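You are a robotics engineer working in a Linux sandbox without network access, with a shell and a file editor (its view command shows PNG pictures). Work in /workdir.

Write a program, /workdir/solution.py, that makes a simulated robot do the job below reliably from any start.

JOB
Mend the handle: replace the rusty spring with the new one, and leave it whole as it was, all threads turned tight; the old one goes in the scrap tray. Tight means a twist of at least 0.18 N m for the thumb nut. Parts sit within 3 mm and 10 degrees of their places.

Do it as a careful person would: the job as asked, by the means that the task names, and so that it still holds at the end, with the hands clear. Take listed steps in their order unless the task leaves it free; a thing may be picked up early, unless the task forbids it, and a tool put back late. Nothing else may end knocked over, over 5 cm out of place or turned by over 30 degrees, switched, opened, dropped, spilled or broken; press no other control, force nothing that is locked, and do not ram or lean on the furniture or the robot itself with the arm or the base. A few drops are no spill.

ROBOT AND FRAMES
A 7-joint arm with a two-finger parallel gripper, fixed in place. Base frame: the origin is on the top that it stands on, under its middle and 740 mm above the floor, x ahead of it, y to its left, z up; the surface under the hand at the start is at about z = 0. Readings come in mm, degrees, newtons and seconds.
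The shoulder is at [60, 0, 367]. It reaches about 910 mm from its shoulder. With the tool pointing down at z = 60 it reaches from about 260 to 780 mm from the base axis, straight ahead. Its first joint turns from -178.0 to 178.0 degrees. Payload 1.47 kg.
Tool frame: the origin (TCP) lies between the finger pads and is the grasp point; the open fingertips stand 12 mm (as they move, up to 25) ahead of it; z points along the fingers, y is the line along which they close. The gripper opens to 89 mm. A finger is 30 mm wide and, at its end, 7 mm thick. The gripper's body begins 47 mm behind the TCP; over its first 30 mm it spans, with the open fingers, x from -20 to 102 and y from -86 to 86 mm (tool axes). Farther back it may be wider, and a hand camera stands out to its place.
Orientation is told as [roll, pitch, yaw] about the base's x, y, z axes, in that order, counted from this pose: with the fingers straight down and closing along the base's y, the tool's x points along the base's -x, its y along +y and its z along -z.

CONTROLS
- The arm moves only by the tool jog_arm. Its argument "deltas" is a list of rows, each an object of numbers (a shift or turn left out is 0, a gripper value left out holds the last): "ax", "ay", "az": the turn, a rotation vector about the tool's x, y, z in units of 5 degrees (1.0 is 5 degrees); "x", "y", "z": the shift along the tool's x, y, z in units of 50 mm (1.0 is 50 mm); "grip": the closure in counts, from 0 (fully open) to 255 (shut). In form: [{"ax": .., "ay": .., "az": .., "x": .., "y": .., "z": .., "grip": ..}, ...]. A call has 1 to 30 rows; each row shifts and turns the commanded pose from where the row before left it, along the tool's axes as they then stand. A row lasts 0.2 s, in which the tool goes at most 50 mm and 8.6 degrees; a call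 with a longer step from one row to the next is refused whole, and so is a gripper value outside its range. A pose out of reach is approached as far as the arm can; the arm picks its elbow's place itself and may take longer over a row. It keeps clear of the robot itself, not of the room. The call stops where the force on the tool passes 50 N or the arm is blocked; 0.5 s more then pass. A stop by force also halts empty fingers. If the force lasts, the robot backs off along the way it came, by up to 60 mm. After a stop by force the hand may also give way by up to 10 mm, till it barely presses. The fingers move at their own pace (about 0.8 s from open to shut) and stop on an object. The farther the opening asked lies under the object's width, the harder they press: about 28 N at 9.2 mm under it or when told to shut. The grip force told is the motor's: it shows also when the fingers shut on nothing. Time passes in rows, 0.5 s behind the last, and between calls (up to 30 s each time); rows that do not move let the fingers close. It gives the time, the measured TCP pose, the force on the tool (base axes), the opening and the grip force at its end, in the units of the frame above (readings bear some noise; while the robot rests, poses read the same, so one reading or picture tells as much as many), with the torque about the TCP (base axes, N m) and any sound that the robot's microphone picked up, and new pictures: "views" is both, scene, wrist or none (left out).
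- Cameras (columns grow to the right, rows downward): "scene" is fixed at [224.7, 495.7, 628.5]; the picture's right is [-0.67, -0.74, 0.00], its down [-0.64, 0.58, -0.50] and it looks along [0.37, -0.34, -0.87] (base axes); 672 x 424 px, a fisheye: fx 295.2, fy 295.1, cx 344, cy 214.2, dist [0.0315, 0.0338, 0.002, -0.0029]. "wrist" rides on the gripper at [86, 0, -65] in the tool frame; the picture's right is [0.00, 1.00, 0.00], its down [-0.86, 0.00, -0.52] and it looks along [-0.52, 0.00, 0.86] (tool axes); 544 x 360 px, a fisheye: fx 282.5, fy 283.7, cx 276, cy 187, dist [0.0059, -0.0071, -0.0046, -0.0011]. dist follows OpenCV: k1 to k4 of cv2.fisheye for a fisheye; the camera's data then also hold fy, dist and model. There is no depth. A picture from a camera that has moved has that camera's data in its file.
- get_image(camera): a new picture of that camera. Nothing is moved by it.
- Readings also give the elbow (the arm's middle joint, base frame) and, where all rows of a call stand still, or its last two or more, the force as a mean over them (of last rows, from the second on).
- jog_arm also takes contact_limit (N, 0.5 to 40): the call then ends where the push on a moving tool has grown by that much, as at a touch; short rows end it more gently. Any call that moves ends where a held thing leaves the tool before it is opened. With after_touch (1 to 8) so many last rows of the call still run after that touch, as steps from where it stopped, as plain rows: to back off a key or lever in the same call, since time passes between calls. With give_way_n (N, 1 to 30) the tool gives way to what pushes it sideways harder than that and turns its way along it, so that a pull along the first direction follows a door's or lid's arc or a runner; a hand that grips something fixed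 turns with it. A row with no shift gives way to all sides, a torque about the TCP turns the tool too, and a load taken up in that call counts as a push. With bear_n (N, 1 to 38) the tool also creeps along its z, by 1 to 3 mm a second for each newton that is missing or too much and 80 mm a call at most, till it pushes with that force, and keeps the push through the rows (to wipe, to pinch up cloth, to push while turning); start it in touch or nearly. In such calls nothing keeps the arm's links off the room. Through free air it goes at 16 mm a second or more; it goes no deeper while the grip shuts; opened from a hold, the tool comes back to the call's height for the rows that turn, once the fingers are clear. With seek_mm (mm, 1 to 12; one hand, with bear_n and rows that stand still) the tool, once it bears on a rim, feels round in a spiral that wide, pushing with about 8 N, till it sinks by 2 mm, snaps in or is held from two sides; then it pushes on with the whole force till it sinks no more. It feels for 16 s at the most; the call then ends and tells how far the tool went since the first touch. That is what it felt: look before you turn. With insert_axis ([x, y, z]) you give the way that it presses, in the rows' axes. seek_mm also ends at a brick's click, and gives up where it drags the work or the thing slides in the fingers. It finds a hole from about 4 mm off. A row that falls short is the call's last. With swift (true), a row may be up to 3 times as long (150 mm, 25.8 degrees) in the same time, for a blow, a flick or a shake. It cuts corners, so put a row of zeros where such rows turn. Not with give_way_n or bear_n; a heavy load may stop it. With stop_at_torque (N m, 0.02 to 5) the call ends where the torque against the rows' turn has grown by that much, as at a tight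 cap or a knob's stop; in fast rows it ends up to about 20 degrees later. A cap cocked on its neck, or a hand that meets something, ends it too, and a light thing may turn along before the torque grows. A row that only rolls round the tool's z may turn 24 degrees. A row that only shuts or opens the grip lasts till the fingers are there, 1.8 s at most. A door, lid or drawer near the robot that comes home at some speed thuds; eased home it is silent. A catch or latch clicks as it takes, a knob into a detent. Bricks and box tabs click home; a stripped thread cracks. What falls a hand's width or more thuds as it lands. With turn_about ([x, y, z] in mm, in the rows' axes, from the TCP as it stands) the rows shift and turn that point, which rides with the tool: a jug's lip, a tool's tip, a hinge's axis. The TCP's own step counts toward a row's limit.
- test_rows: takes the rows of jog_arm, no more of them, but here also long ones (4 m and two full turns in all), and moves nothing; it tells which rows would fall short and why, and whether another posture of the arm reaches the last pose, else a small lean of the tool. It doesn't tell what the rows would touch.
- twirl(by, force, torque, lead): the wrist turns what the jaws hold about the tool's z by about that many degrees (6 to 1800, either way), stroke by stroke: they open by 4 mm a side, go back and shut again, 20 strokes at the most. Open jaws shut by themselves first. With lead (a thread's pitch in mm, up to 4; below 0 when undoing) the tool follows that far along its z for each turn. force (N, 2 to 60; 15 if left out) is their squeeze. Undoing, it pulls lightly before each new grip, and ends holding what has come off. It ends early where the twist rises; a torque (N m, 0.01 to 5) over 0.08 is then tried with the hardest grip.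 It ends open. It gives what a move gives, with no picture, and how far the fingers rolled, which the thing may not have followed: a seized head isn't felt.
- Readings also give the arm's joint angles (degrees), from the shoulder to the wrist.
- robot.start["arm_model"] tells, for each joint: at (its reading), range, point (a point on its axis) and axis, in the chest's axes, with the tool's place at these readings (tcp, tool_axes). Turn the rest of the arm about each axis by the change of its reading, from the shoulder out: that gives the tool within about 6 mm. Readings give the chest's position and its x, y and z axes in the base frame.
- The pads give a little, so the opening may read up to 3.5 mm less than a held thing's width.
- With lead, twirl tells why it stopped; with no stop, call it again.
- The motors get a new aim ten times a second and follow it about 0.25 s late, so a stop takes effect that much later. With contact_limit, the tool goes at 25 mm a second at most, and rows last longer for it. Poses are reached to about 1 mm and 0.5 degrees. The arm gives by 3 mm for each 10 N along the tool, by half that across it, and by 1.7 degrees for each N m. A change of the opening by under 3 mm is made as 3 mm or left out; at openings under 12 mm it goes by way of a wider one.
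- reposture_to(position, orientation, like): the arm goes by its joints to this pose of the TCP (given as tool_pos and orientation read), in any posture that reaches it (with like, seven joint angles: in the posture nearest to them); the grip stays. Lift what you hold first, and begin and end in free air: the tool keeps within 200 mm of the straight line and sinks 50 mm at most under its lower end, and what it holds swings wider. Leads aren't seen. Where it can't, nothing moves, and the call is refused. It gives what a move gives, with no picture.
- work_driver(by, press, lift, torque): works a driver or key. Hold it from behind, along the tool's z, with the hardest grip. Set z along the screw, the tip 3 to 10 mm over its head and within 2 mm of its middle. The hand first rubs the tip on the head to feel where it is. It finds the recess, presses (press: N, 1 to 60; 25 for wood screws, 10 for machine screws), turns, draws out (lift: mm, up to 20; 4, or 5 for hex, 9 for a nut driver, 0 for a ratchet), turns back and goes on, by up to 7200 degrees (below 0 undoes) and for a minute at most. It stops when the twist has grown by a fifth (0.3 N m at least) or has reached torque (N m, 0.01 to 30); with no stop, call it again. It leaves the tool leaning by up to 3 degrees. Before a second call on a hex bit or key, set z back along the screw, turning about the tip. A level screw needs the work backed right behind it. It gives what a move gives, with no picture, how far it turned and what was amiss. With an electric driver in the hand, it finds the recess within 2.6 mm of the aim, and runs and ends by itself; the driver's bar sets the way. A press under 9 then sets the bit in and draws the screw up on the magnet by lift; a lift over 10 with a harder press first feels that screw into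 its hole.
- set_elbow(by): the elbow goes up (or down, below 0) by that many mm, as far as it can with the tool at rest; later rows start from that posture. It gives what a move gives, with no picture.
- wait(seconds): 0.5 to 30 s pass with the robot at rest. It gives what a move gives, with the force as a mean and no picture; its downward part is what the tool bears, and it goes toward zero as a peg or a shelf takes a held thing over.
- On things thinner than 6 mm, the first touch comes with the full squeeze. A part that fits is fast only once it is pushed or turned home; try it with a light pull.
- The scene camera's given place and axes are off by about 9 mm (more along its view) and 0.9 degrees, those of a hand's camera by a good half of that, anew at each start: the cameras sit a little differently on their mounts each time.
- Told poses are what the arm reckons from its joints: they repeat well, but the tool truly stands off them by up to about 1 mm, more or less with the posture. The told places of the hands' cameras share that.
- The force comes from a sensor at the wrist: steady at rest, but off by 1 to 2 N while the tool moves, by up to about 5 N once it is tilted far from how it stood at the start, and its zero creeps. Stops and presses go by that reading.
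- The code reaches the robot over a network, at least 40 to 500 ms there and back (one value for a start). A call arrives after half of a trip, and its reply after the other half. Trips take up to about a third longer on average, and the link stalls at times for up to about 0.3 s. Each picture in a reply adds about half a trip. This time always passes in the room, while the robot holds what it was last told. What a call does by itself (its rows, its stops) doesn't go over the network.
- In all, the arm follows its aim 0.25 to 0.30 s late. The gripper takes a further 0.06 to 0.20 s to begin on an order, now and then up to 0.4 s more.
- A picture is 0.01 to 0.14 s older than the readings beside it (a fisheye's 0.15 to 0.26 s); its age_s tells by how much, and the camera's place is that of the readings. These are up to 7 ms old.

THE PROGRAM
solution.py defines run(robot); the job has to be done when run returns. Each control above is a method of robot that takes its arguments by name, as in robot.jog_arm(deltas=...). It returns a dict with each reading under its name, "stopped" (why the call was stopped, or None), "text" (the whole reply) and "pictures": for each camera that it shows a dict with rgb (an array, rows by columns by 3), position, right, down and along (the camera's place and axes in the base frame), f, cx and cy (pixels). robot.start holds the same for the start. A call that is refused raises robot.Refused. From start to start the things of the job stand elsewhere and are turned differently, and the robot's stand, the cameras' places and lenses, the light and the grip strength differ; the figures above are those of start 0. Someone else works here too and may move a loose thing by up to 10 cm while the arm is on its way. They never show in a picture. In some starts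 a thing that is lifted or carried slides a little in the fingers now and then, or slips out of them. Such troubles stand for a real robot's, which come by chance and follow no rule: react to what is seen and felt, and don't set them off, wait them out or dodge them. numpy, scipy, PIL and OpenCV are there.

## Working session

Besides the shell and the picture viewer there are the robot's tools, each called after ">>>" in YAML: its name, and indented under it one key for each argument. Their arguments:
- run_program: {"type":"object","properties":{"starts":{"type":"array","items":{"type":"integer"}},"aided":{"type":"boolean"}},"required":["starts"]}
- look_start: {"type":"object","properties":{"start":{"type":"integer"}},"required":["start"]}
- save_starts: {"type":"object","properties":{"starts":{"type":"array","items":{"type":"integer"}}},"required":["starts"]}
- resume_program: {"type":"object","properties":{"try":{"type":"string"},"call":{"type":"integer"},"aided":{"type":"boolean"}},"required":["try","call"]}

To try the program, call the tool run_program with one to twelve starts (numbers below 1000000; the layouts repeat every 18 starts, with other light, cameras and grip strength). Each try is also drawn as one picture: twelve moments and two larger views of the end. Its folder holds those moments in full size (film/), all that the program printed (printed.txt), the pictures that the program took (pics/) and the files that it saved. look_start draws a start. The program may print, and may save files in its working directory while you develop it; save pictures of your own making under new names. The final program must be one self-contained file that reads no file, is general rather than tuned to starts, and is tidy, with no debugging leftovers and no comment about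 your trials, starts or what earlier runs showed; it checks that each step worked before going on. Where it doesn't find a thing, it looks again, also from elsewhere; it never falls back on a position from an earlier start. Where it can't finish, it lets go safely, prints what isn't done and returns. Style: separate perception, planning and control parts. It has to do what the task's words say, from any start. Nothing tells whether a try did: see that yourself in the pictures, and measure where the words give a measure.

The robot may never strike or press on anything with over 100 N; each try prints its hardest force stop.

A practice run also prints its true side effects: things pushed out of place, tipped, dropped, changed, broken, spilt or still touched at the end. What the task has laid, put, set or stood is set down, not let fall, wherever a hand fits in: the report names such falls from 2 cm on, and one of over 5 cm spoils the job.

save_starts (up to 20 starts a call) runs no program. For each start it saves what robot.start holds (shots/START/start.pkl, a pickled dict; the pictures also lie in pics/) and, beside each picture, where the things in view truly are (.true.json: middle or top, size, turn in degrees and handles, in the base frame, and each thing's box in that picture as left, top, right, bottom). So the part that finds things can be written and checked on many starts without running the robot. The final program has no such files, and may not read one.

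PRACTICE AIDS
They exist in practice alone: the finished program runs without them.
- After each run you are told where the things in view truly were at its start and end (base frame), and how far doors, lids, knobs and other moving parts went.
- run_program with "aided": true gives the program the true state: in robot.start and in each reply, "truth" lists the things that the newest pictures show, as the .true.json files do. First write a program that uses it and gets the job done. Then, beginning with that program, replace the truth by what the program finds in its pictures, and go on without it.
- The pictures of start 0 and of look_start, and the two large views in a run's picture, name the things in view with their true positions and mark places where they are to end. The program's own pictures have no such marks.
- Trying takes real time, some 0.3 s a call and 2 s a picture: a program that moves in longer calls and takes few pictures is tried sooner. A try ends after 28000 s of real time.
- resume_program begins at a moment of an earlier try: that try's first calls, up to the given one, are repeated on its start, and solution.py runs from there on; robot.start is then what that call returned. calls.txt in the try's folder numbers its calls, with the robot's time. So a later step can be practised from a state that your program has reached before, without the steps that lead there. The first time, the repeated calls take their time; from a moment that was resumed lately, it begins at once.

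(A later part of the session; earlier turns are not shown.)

>>> run_program:
  starts: [124,125,126,127,128,129,130,131,132,133,134,135]

```text
start 124: the program ran to its end; ended at 1231 s after 322 calls; force stops 0; side effects: none; picture: runs/037_start124/film.png
truly, at the start (base frame, mm): spring seat middle [370.0, 111.0, 65.0], turned -135.0 degrees; new spring middle [473.0, 121.0, 8.0], turned 83.0 degrees; latch tongue middle [377.0, 104.0, 87.0], turned -135.0 degrees; bridge plate middle [370.0, 111.0, 92.0], turned -135.0 degrees; thumb nut middle [395.0, 136.0, 102.0], turned -135.0 degrees; thumb nut middle [344.0, 85.0, 102.0], turned -135.0 degrees; handle scrap top [490.0, 281.0, 4.0], turned -132.0 degrees; scrap tray middle [490.0, 281.0, 12.0], turned -132.0 degrees; handle leaflet middle [614.0, 15.0, 133.0], turned -140.0 degrees
truly, at the end (base frame, mm): spring seat middle [370.0, 111.0, 65.0], turned -135.0 degrees; latch tongue middle [377.0, 104.0, 87.0], turned -136.0 degrees; bridge plate middle [370.0, 111.0, 92.0], turned -135.0 degrees; thumb nut middle [395.0, 136.0, 101.0], turned -163.0 degrees; thumb nut middle [344.0, 85.0, 102.0], turned -133.0 degrees; rusty spring middle [490.0, 281.0, 12.0], turned -136.0 degrees; handle scrap top [490.0, 281.0, 4.0], turned -132.0 degrees; handle leaflet middle [614.0, 15.0, 133.0], turned -140.0 degrees; scrap tray middle [490.0, 281.0, 12.0], turned -132.0 degrees
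The handle is mended.

start 125: the program ran to its end; ended at 1233 s after 354 calls; force stops 0; side effects: none; picture: runs/037_start125/film.png
truly, at the start (base frame, mm): spring seat middle [547.0, 217.0, 65.0], turned -135.0 degrees; new spring middle [650.0, 269.0, 12.0], turned -143.0 degrees; latch tongue middle [554.0, 210.0, 87.0], turned -135.0 degrees; bridge plate middle [547.0, 217.0, 92.0], turned -135.0 degrees; thumb nut middle [572.0, 242.0, 102.0], turned -135.0 degrees; thumb nut middle [521.0, 192.0, 102.0], turned -135.0 degrees; rusty spring middle [547.0, 217.0, 77.0], turned -135.0 degrees; handle scrap top [667.0, 387.0, 4.0], turned -132.0 degrees
truly, at the end (base frame, mm): latch tongue middle [554.0, 210.0, 87.0], turned -136.0 degrees; bridge plate middle [547.0, 217.0, 92.0], turned -135.0 degrees; thumb nut middle [572.0, 242.0, 101.0], turned -144.0 degrees; thumb nut middle [521.0, 192.0, 102.0], turned -140.0 degrees; rusty spring middle [669.0, 389.0, 12.0], turned -135.0 degrees; handle scrap top [667.0, 387.0, 4.0], turned -132.0 degrees; scrap tray middle [667.0, 387.0, 12.0], turned -132.0 degrees; handle leaflet middle [698.0, -44.0, 133.0], turned -135.0 degrees
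The handle is mended.

start 126: the program ran to its end; ended at 1511 s after 414 calls; force stops 0; side effects: none; picture: runs/037_start126/film.png
truly, at the start (base frame, mm): spring seat middle [441.0, 40.0, 65.0], turned -135.0 degrees; new spring middle [494.0, 161.0, 8.0], turned -41.0 degrees; latch tongue middle [448.0, 33.0, 87.0], turned -135.0 degrees; bridge plate middle [441.0, 40.0, 92.0], turned -135.0 degrees; thumb nut middle [466.0, 66.0, 102.0], turned -135.0 degrees; thumb nut middle [415.0, 15.0, 102.0], turned -135.0 degrees; rusty spring middle [441.0, 40.0, 77.0], turned -135.0 degrees; handle scrap top [561.0, 210.0, 4.0], turned -132.0 degrees; scrap tray middle [561.0, 210.0, 12.0], turned -132.0 degrees
truly, at the end (base frame, mm): spring seat middle [441.0, 40.0, 65.0], turned -135.0 degrees; latch tongue middle [447.0, 33.0, 87.0], turned -136.0 degrees; bridge plate middle [441.0, 41.0, 92.0], turned -135.0 degrees; thumb nut middle [466.0, 66.0, 101.0], turned -134.0 degrees; thumb nut middle [415.0, 15.0, 102.0], turned -69.0 degrees; rusty spring middle [563.0, 209.0, 12.0], turned -135.0 degrees; handle scrap top [561.0, 210.0, 4.0], turned -132.0 degrees; handle leaflet middle [563.0, -108.0, 133.0], turned -134.0 degrees; scrap tray middle [561.0, 210.0, 12.0], turned -132.0 degrees
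thumb nut: the part slipped out of the fingers
The handle is mended.

start 127: the program ran to its end; ended at 1419 s after 384 calls; force stops 0; side effects: none; picture: runs/037_start127/film.png
truly, at the start (base frame, mm): spring seat middle [340.0, -183.0, 65.0], turned 180.0 degrees; new spring middle [168.0, -247.0, 8.0], turned -31.0 degrees; latch tongue middle [340.0, -193.0, 87.0], turned 180.0 degrees; bridge plate middle [340.0, -183.0, 92.0], turned -180.0 degrees; thumb nut middle [376.0, -183.0, 102.0], turned -180.0 degrees; thumb nut middle [304.0, -183.0, 102.0], turned -180.0 degrees; handle scrap top [545.0, -148.0, 4.0], turned -177.0 degrees; handle leaflet middle [218.0, -428.0, 133.0], turned -170.0 degrees; scrap tray middle [545.0, -148.0, 12.0], turned -177.0 degrees
truly, at the end (base frame, mm): spring seat middle [340.0, -182.0, 65.0], turned -180.0 degrees; latch tongue middle [340.0, -193.0, 87.0], turned 179.0 degrees; bridge plate middle [340.0, -183.0, 92.0], turned 180.0 degrees; thumb nut middle [376.0, -183.0, 101.0], turned -20.0 degrees; thumb nut middle [304.0, -183.0, 102.0], turned 59.0 degrees; rusty spring middle [546.0, -147.0, 12.0], turned -180.0 degrees; handle scrap top [545.0, -148.0, 4.0], turned -177.0 degrees; handle leaflet middle [218.0, -428.0, 133.0], turned -170.0 degrees; scrap tray middle [545.0, -148.0, 12.0], turned -177.0 degrees
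bridge plate: the part slipped out of the fingers
thumb nut: the thumb nut has slid in the fingers
The handle is mended.

start 128: the program ran to its end; ended at 1516 s after 434 calls; force stops 0; side effects: none; picture: runs/037_start128/film.png
truly, at the start (base frame, mm): new spring middle [322.0, 250.0, 8.0], turned -151.0 degrees; latch tongue middle [293.0, 390.0, 87.0], turned -90.0 degrees; bridge plate middle [283.0, 390.0, 92.0], turned -90.0 degrees; thumb nut middle [283.0, 426.0, 102.0], turned -90.0 degrees; thumb nut middle [283.0, 354.0, 102.0], turned -90.0 degrees; handle scrap top [248.0, 595.0, 4.0], turned -87.0 degrees; red lock lever middle [351.0, -42.0, 23.0], turned -90.0 degrees; blue lock lever middle [290.0, -42.0, 23.0], turned -90.0 degrees; green lock lever middle [230.0, -42.0, 23.0], turned -90.0 degrees; purple lock lever middle [352.0, -142.0, 23.0], turned -90.0 degrees
truly, at the end (base frame, mm): latch tongue middle [293.0, 390.0, 87.0], turned -91.0 degrees; bridge plate middle [283.0, 390.0, 92.0], turned -90.0 degrees; thumb nut middle [283.0, 426.0, 101.0], turned -90.0 degrees; thumb nut middle [283.0, 354.0, 102.0], turned -77.0 degrees; rusty spring middle [247.0, 597.0, 12.0], turned -90.0 degrees; handle scrap top [248.0, 595.0, 4.0], turned -87.0 degrees; handle leaflet middle [530.0, 475.0, 133.0], turned -81.0 degrees; scrap tray middle [248.0, 595.0, 12.0], turned -87.0 degrees
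thumb nut: the part slipped out of the fingers
The handle is mended.

start 129: the program ran to its end; ended at 1252 s after 345 calls; force stops 0; side effects: none; picture: runs/037_start129/film.png
truly, at the start (base frame, mm): new spring middle [535.0, -337.0, 8.0], turned 91.0 degrees; latch tongue middle [490.0, -293.0, 87.0], turned 180.0 degrees; bridge plate middle [490.0, -283.0, 92.0], turned -180.0 degrees; thumb nut middle [526.0, -283.0, 102.0], turned -180.0 degrees; thumb nut middle [454.0, -283.0, 102.0], turned -180.0 degrees; handle scrap top [695.0, -248.0, 4.0], turned -177.0 degrees; handle leaflet middle [466.0, -486.0, 133.0], turned 179.0 degrees; scrap tray middle [695.0, -248.0, 12.0], turned -177.0 degrees
truly, at the end (base frame, mm): latch tongue middle [489.0, -293.0, 87.0], turned 178.0 degrees; bridge plate middle [491.0, -283.0, 92.0], turned 180.0 degrees; thumb nut middle [526.0, -283.0, 101.0], turned 179.0 degrees; thumb nut middle [454.0, -283.0, 102.0], turned -169.0 degrees; rusty spring middle [697.0, -248.0, 12.0], turned 179.0 degrees; handle scrap top [695.0, -248.0, 4.0], turned -177.0 degrees; handle leaflet middle [466.0, -486.0, 133.0], turned 179.0 degrees; scrap tray middle [695.0, -248.0, 12.0], turned -177.0 degrees
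The handle is mended.

start 130: the program ran to its end; ended at 1181 s after 323 calls; force stops 0; side effects: none; picture: runs/037_start130/film.png
truly, at the start (base frame, mm): spring seat middle [441.0, 40.0, 65.0], turned -135.0 degrees; new spring middle [336.0, -114.0, 8.0], turned -100.0 degrees; latch tongue middle [448.0, 33.0, 87.0], turned -135.0 degrees; bridge plate middle [441.0, 40.0, 92.0], turned -135.0 degrees; thumb nut middle [466.0, 66.0, 102.0], turned -135.0 degrees; thumb nut middle [415.0, 15.0, 102.0], turned -135.0 degrees; handle scrap top [561.0, 210.0, 4.0], turned -132.0 degrees
truly, at the end (base frame, mm): spring seat middle [441.0, 40.0, 65.0], turned -135.0 degrees; latch tongue middle [448.0, 33.0, 87.0], turned -137.0 degrees; bridge plate middle [441.0, 40.0, 92.0], turned -135.0 degrees; thumb nut middle [466.0, 66.0, 101.0], turned -117.0 degrees; thumb nut middle [415.0, 15.0, 102.0], turned -131.0 degrees; rusty spring middle [561.0, 211.0, 12.0], turned -135.0 degrees; handle scrap top [561.0, 210.0, 4.0], turned -132.0 degrees; scrap tray middle [561.0, 210.0, 12.0], turned -132.0 degrees; handle leaflet middle [568.0, -211.0, 133.0], turned -137.0 degrees
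The handle is mended.

start 131: the program ran to its end; ended at 1533 s after 420 calls; force stops 0; side effects: none; picture: runs/037_start131/film.png
truly, at the start (base frame, mm): spring seat middle [299.0, -30.0, 65.0], turned -135.0 degrees; new spring middle [295.0, 84.0, 8.0], turned -152.0 degrees; latch tongue middle [306.0, -38.0, 87.0], turned -135.0 degrees; bridge plate middle [299.0, -30.0, 92.0], turned -135.0 degrees; thumb nut middle [325.0, -5.0, 102.0], turned -135.0 degrees; thumb nut middle [274.0, -56.0, 102.0], turned -135.0 degrees; rusty spring middle [299.0, -30.0, 77.0], turned -135.0 degrees; handle scrap top [419.0, 139.0, 4.0], turned -132.0 degrees; scrap tray middle [419.0, 139.0, 12.0], turned -132.0 degrees
truly, at the end (base frame, mm): latch tongue middle [306.0, -37.0, 87.0], turned -136.0 degrees; bridge plate middle [300.0, -30.0, 92.0], turned -135.0 degrees; thumb nut middle [325.0, -5.0, 101.0], turned -117.0 degrees; thumb nut middle [274.0, -56.0, 102.0], turned 49.0 degrees; rusty spring middle [419.0, 139.0, 12.0], turned -135.0 degrees; handle scrap top [419.0, 139.0, 4.0], turned -132.0 degrees; handle leaflet middle [476.0, -160.0, 133.0], turned -134.0 degrees; scrap tray middle [419.0, 139.0, 12.0], turned -132.0 degrees
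thumb nut: the part slipped out of the fingers
bridge plate: the part slipped out of the fingers
The handle is mended.

start 132: the program ran to its end; ended at 1395 s after 350 calls; force stops 0; side effects: none; picture: runs/037_start132/film.png
truly, at the start (base frame, mm): spring seat middle [510.0, 183.0, 65.0], turned 0.0 degrees; latch tongue middle [510.0, 193.0, 87.0], turned 0.0 degrees; bridge plate middle [510.0, 183.0, 92.0], turned 0.0 degrees; thumb nut middle [474.0, 183.0, 102.0], turned 0.0 degrees; thumb nut middle [546.0, 183.0, 102.0], turned 0.0 degrees; handle scrap top [305.0, 148.0, 4.0], turned 3.0 degrees; scrap tray middle [305.0, 148.0, 12.0], turned 3.0 degrees
truly, at the end (base frame, mm): spring seat middle [510.0, 183.0, 65.0], turned 0.0 degrees; latch tongue middle [511.0, 193.0, 87.0], turned 0.0 degrees; bridge plate middle [511.0, 183.0, 92.0], turned 0.0 degrees; thumb nut middle [474.0, 183.0, 101.0], turned 159.0 degrees; thumb nut middle [546.0, 183.0, 102.0], turned 52.0 degrees; rusty spring middle [305.0, 147.0, 12.0], turned 0.0 degrees; handle scrap top [305.0, 148.0, 4.0], turned 3.0 degrees; handle leaflet middle [516.0, 434.0, 133.0], turned -1.0 degrees; scrap tray middle [305.0, 148.0, 12.0], turned 3.0 degrees
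The handle is mended.

start 133: the program ran to its end; ended at 1203 s after 323 calls; force stops 0; side effects: none; picture: runs/037_start133/film.png
truly, at the start (base frame, mm): spring seat middle [370.0, -30.0, 65.0], turned -135.0 degrees; new spring middle [317.0, -187.0, 8.0], turned -151.0 degrees; latch tongue middle [377.0, -38.0, 87.0], turned -135.0 degrees; bridge plate middle [370.0, -30.0, 92.0], turned -135.0 degrees; thumb nut middle [395.0, -5.0, 102.0], turned -135.0 degrees; thumb nut middle [344.0, -56.0, 102.0], turned -135.0 degrees; handle scrap top [490.0, 139.0, 4.0], turned -132.0 degrees; handle leaflet middle [577.0, -100.0, 133.0], turned -136.0 degrees; scrap tray middle [490.0, 139.0, 12.0], turned -132.0 degrees
truly, at the end (base frame, mm): spring seat middle [370.0, -31.0, 65.0], turned -135.0 degrees; latch tongue middle [377.0, -38.0, 87.0], turned -136.0 degrees; bridge plate middle [370.0, -30.0, 92.0], turned -135.0 degrees; thumb nut middle [395.0, -5.0, 101.0], turned -144.0 degrees; thumb nut middle [344.0, -56.0, 102.0], turned -123.0 degrees; rusty spring middle [490.0, 140.0, 12.0], turned -135.0 degrees; handle scrap top [490.0, 139.0, 4.0], turned -132.0 degrees; handle leaflet middle [577.0, -100.0, 133.0], turned -136.0 degrees; scrap tray middle [490.0, 139.0, 12.0], turned -132.0 degrees
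The handle is mended.

start 134: the program ran to its end; ended at 1253 s after 322 calls; force stops 0; side effects: none; picture: runs/037_start134/film.png
truly, at the start (base frame, mm): spring seat middle [283.0, 290.0, 65.0], turned -90.0 degrees; new spring middle [354.0, 213.0, 8.0], turned 23.0 degrees; latch tongue middle [293.0, 290.0, 87.0], turned -90.0 degrees; bridge plate middle [283.0, 290.0, 92.0], turned -90.0 degrees; thumb nut middle [283.0, 326.0, 102.0], turned -90.0 degrees; thumb nut middle [283.0, 254.0, 102.0], turned -90.0 degrees; rusty spring middle [283.0, 290.0, 77.0], turned -90.0 degrees; handle scrap top [248.0, 495.0, 4.0], turned -87.0 degrees; scrap tray middle [248.0, 495.0, 12.0], turned -87.0 degrees
truly, at the end (base frame, mm): latch tongue middle [293.0, 290.0, 87.0], turned -91.0 degrees; bridge plate middle [282.0, 290.0, 92.0], turned -90.0 degrees; thumb nut middle [283.0, 326.0, 101.0], turned 76.0 degrees; thumb nut middle [283.0, 254.0, 102.0], turned -93.0 degrees; rusty spring middle [248.0, 498.0, 12.0], turned -91.0 degrees; handle scrap top [248.0, 495.0, 4.0], turned -87.0 degrees; scrap tray middle [248.0, 495.0, 12.0], turned -87.0 degrees; handle leaflet middle [566.0, 305.0, 133.0], turned -92.0 degrees
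The handle is mended.

start 135: the program ran to its end; ended at 1326 s after 336 calls; force stops 0; side effects: none; picture: runs/037_start135/film.png
truly, at the start (base frame, mm): new spring middle [28.0, -338.0, 8.0], turned -88.0 degrees; latch tongue middle [190.0, -293.0, 87.0], turned 180.0 degrees; bridge plate middle [190.0, -283.0, 92.0], turned -180.0 degrees; thumb nut middle [226.0, -283.0, 102.0], turned -180.0 degrees; thumb nut middle [154.0, -283.0, 102.0], turned -180.0 degrees; handle scrap top [395.0, -248.0, 4.0], turned -177.0 degrees; scrap tray middle [395.0, -248.0, 12.0], turned -177.0 degrees; handle leaflet middle [189.0, -501.0, 133.0], turned -180.0 degrees
truly, at the end (base frame, mm): latch tongue middle [189.0, -293.0, 87.0], turned 179.0 degrees; bridge plate middle [190.0, -283.0, 92.0], turned 180.0 degrees; thumb nut middle [226.0, -283.0, 101.0], turned -179.0 degrees; thumb nut middle [154.0, -283.0, 102.0], turned -158.0 degrees; rusty spring middle [394.0, -248.0, 12.0], turned -180.0 degrees; handle scrap top [395.0, -248.0, 4.0], turned -177.0 degrees; handle leaflet middle [189.0, -501.0, 133.0], turned -180.0 degrees; scrap tray middle [395.0, -248.0, 12.0], turned -177.0 degrees
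The handle is mended.
```

```bash
cd /workdir && md5sum solution.py dev/solution_v7.py runs/037_start131/solution.py && python3 dev/lint.py; grep -n "open(\|pickle\|truth\|imwrite\|print(\|TODO" solution.py; grep -n -i "#.*\(start [0-9]\|trial\|run [0-9]\|earlier run\)" solution.py; python3 - <<'EOF'
import cv2,numpy as np
ims=[]
for s in range(124,136):
    im=cv2.imread(f'/workdir/runs/037_start{s}/film.png'); h,w=im.shape[:2]
    c=cv2.resize(im[600:,w//2:],(480,300),interpolation=cv2.INTER_AREA); ims.append(cv2.putText(c,str(s),(14,290),0,.7,(0,255,0),2))
cv2.imwrite('/tmp/ends.png',np.vstack([np.hstack(ims[i:i+4]) for i in (0,4,8)]))
EOF
```

```text
83b9a5ee9824a31b2b9efaad72922b7f  solution.py
83b9a5ee9824a31b2b9efaad72922b7f  dev/solution_v7.py
83b9a5ee9824a31b2b9efaad72922b7f  runs/037_start131/solution.py
undefined set() lines 1942
1046:def shifts_into_open(site, item):
1094:    for shift in shifts_into_open(site, item)[:10]:
1902:                print(f'{item.part.name}: {new}')
1938:        print('The handle is mended.')
1940:        print(f'Stopped because {trouble}. Not done: {"; ".join(left) or "getting the hand clear"}.')
```

View /tmp/ends.png

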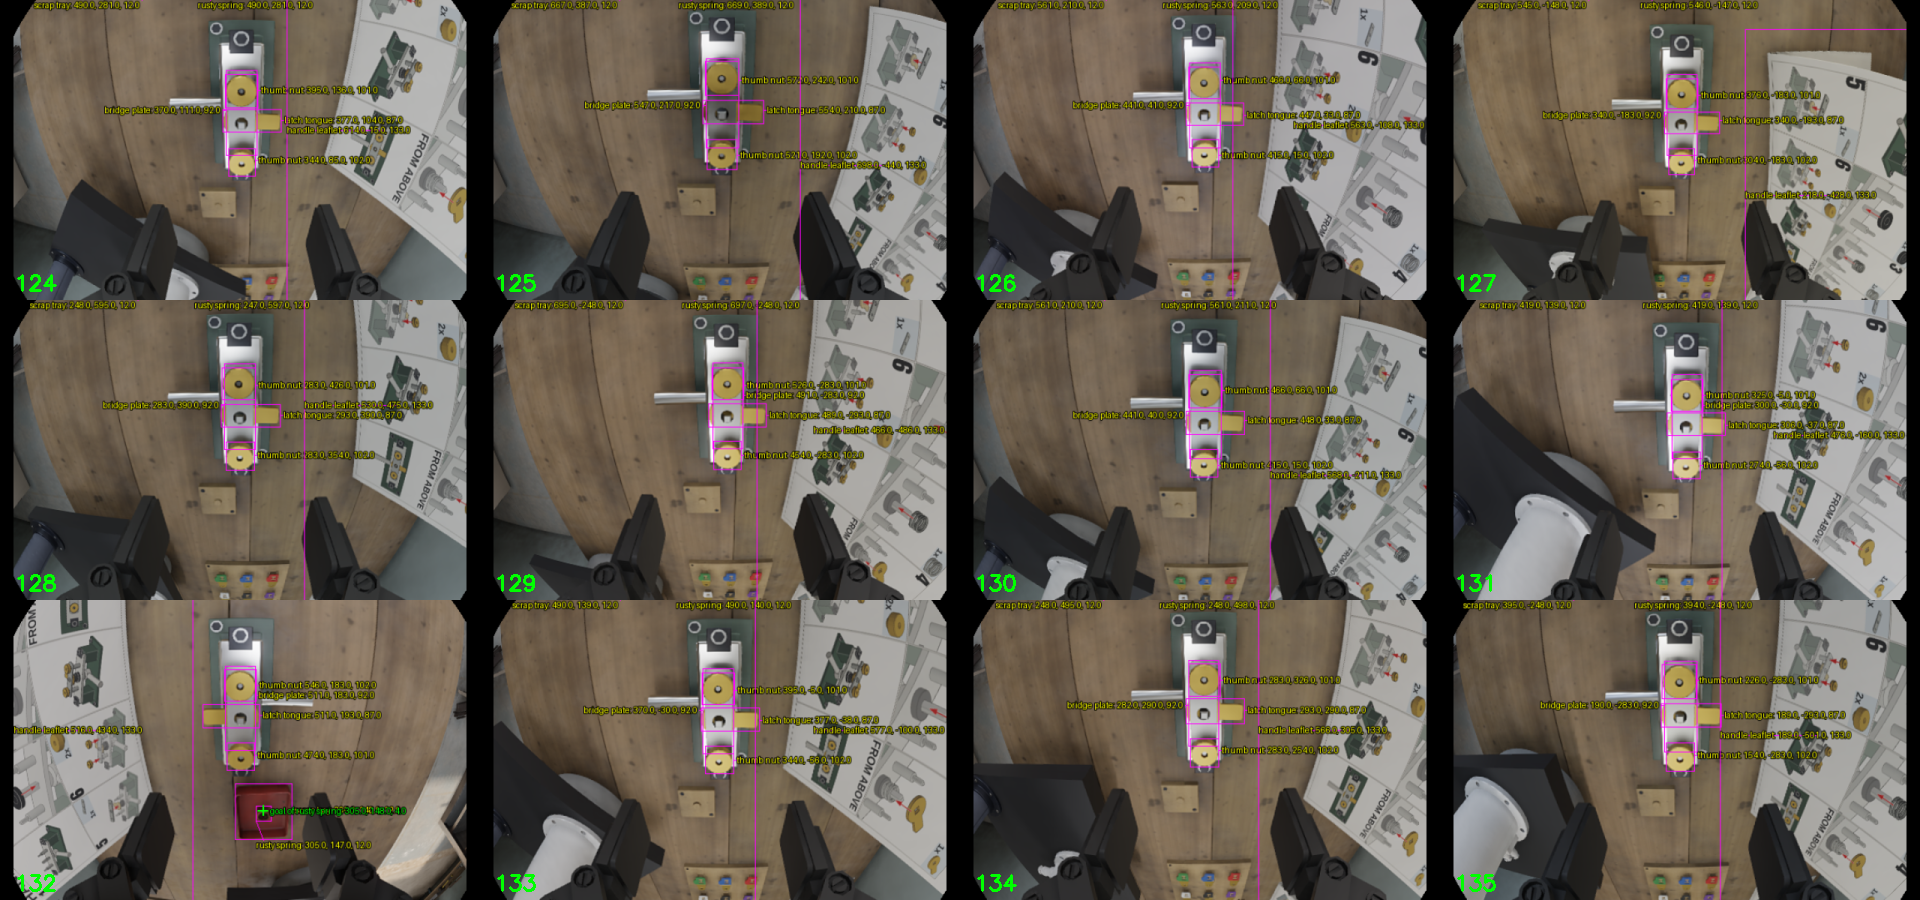

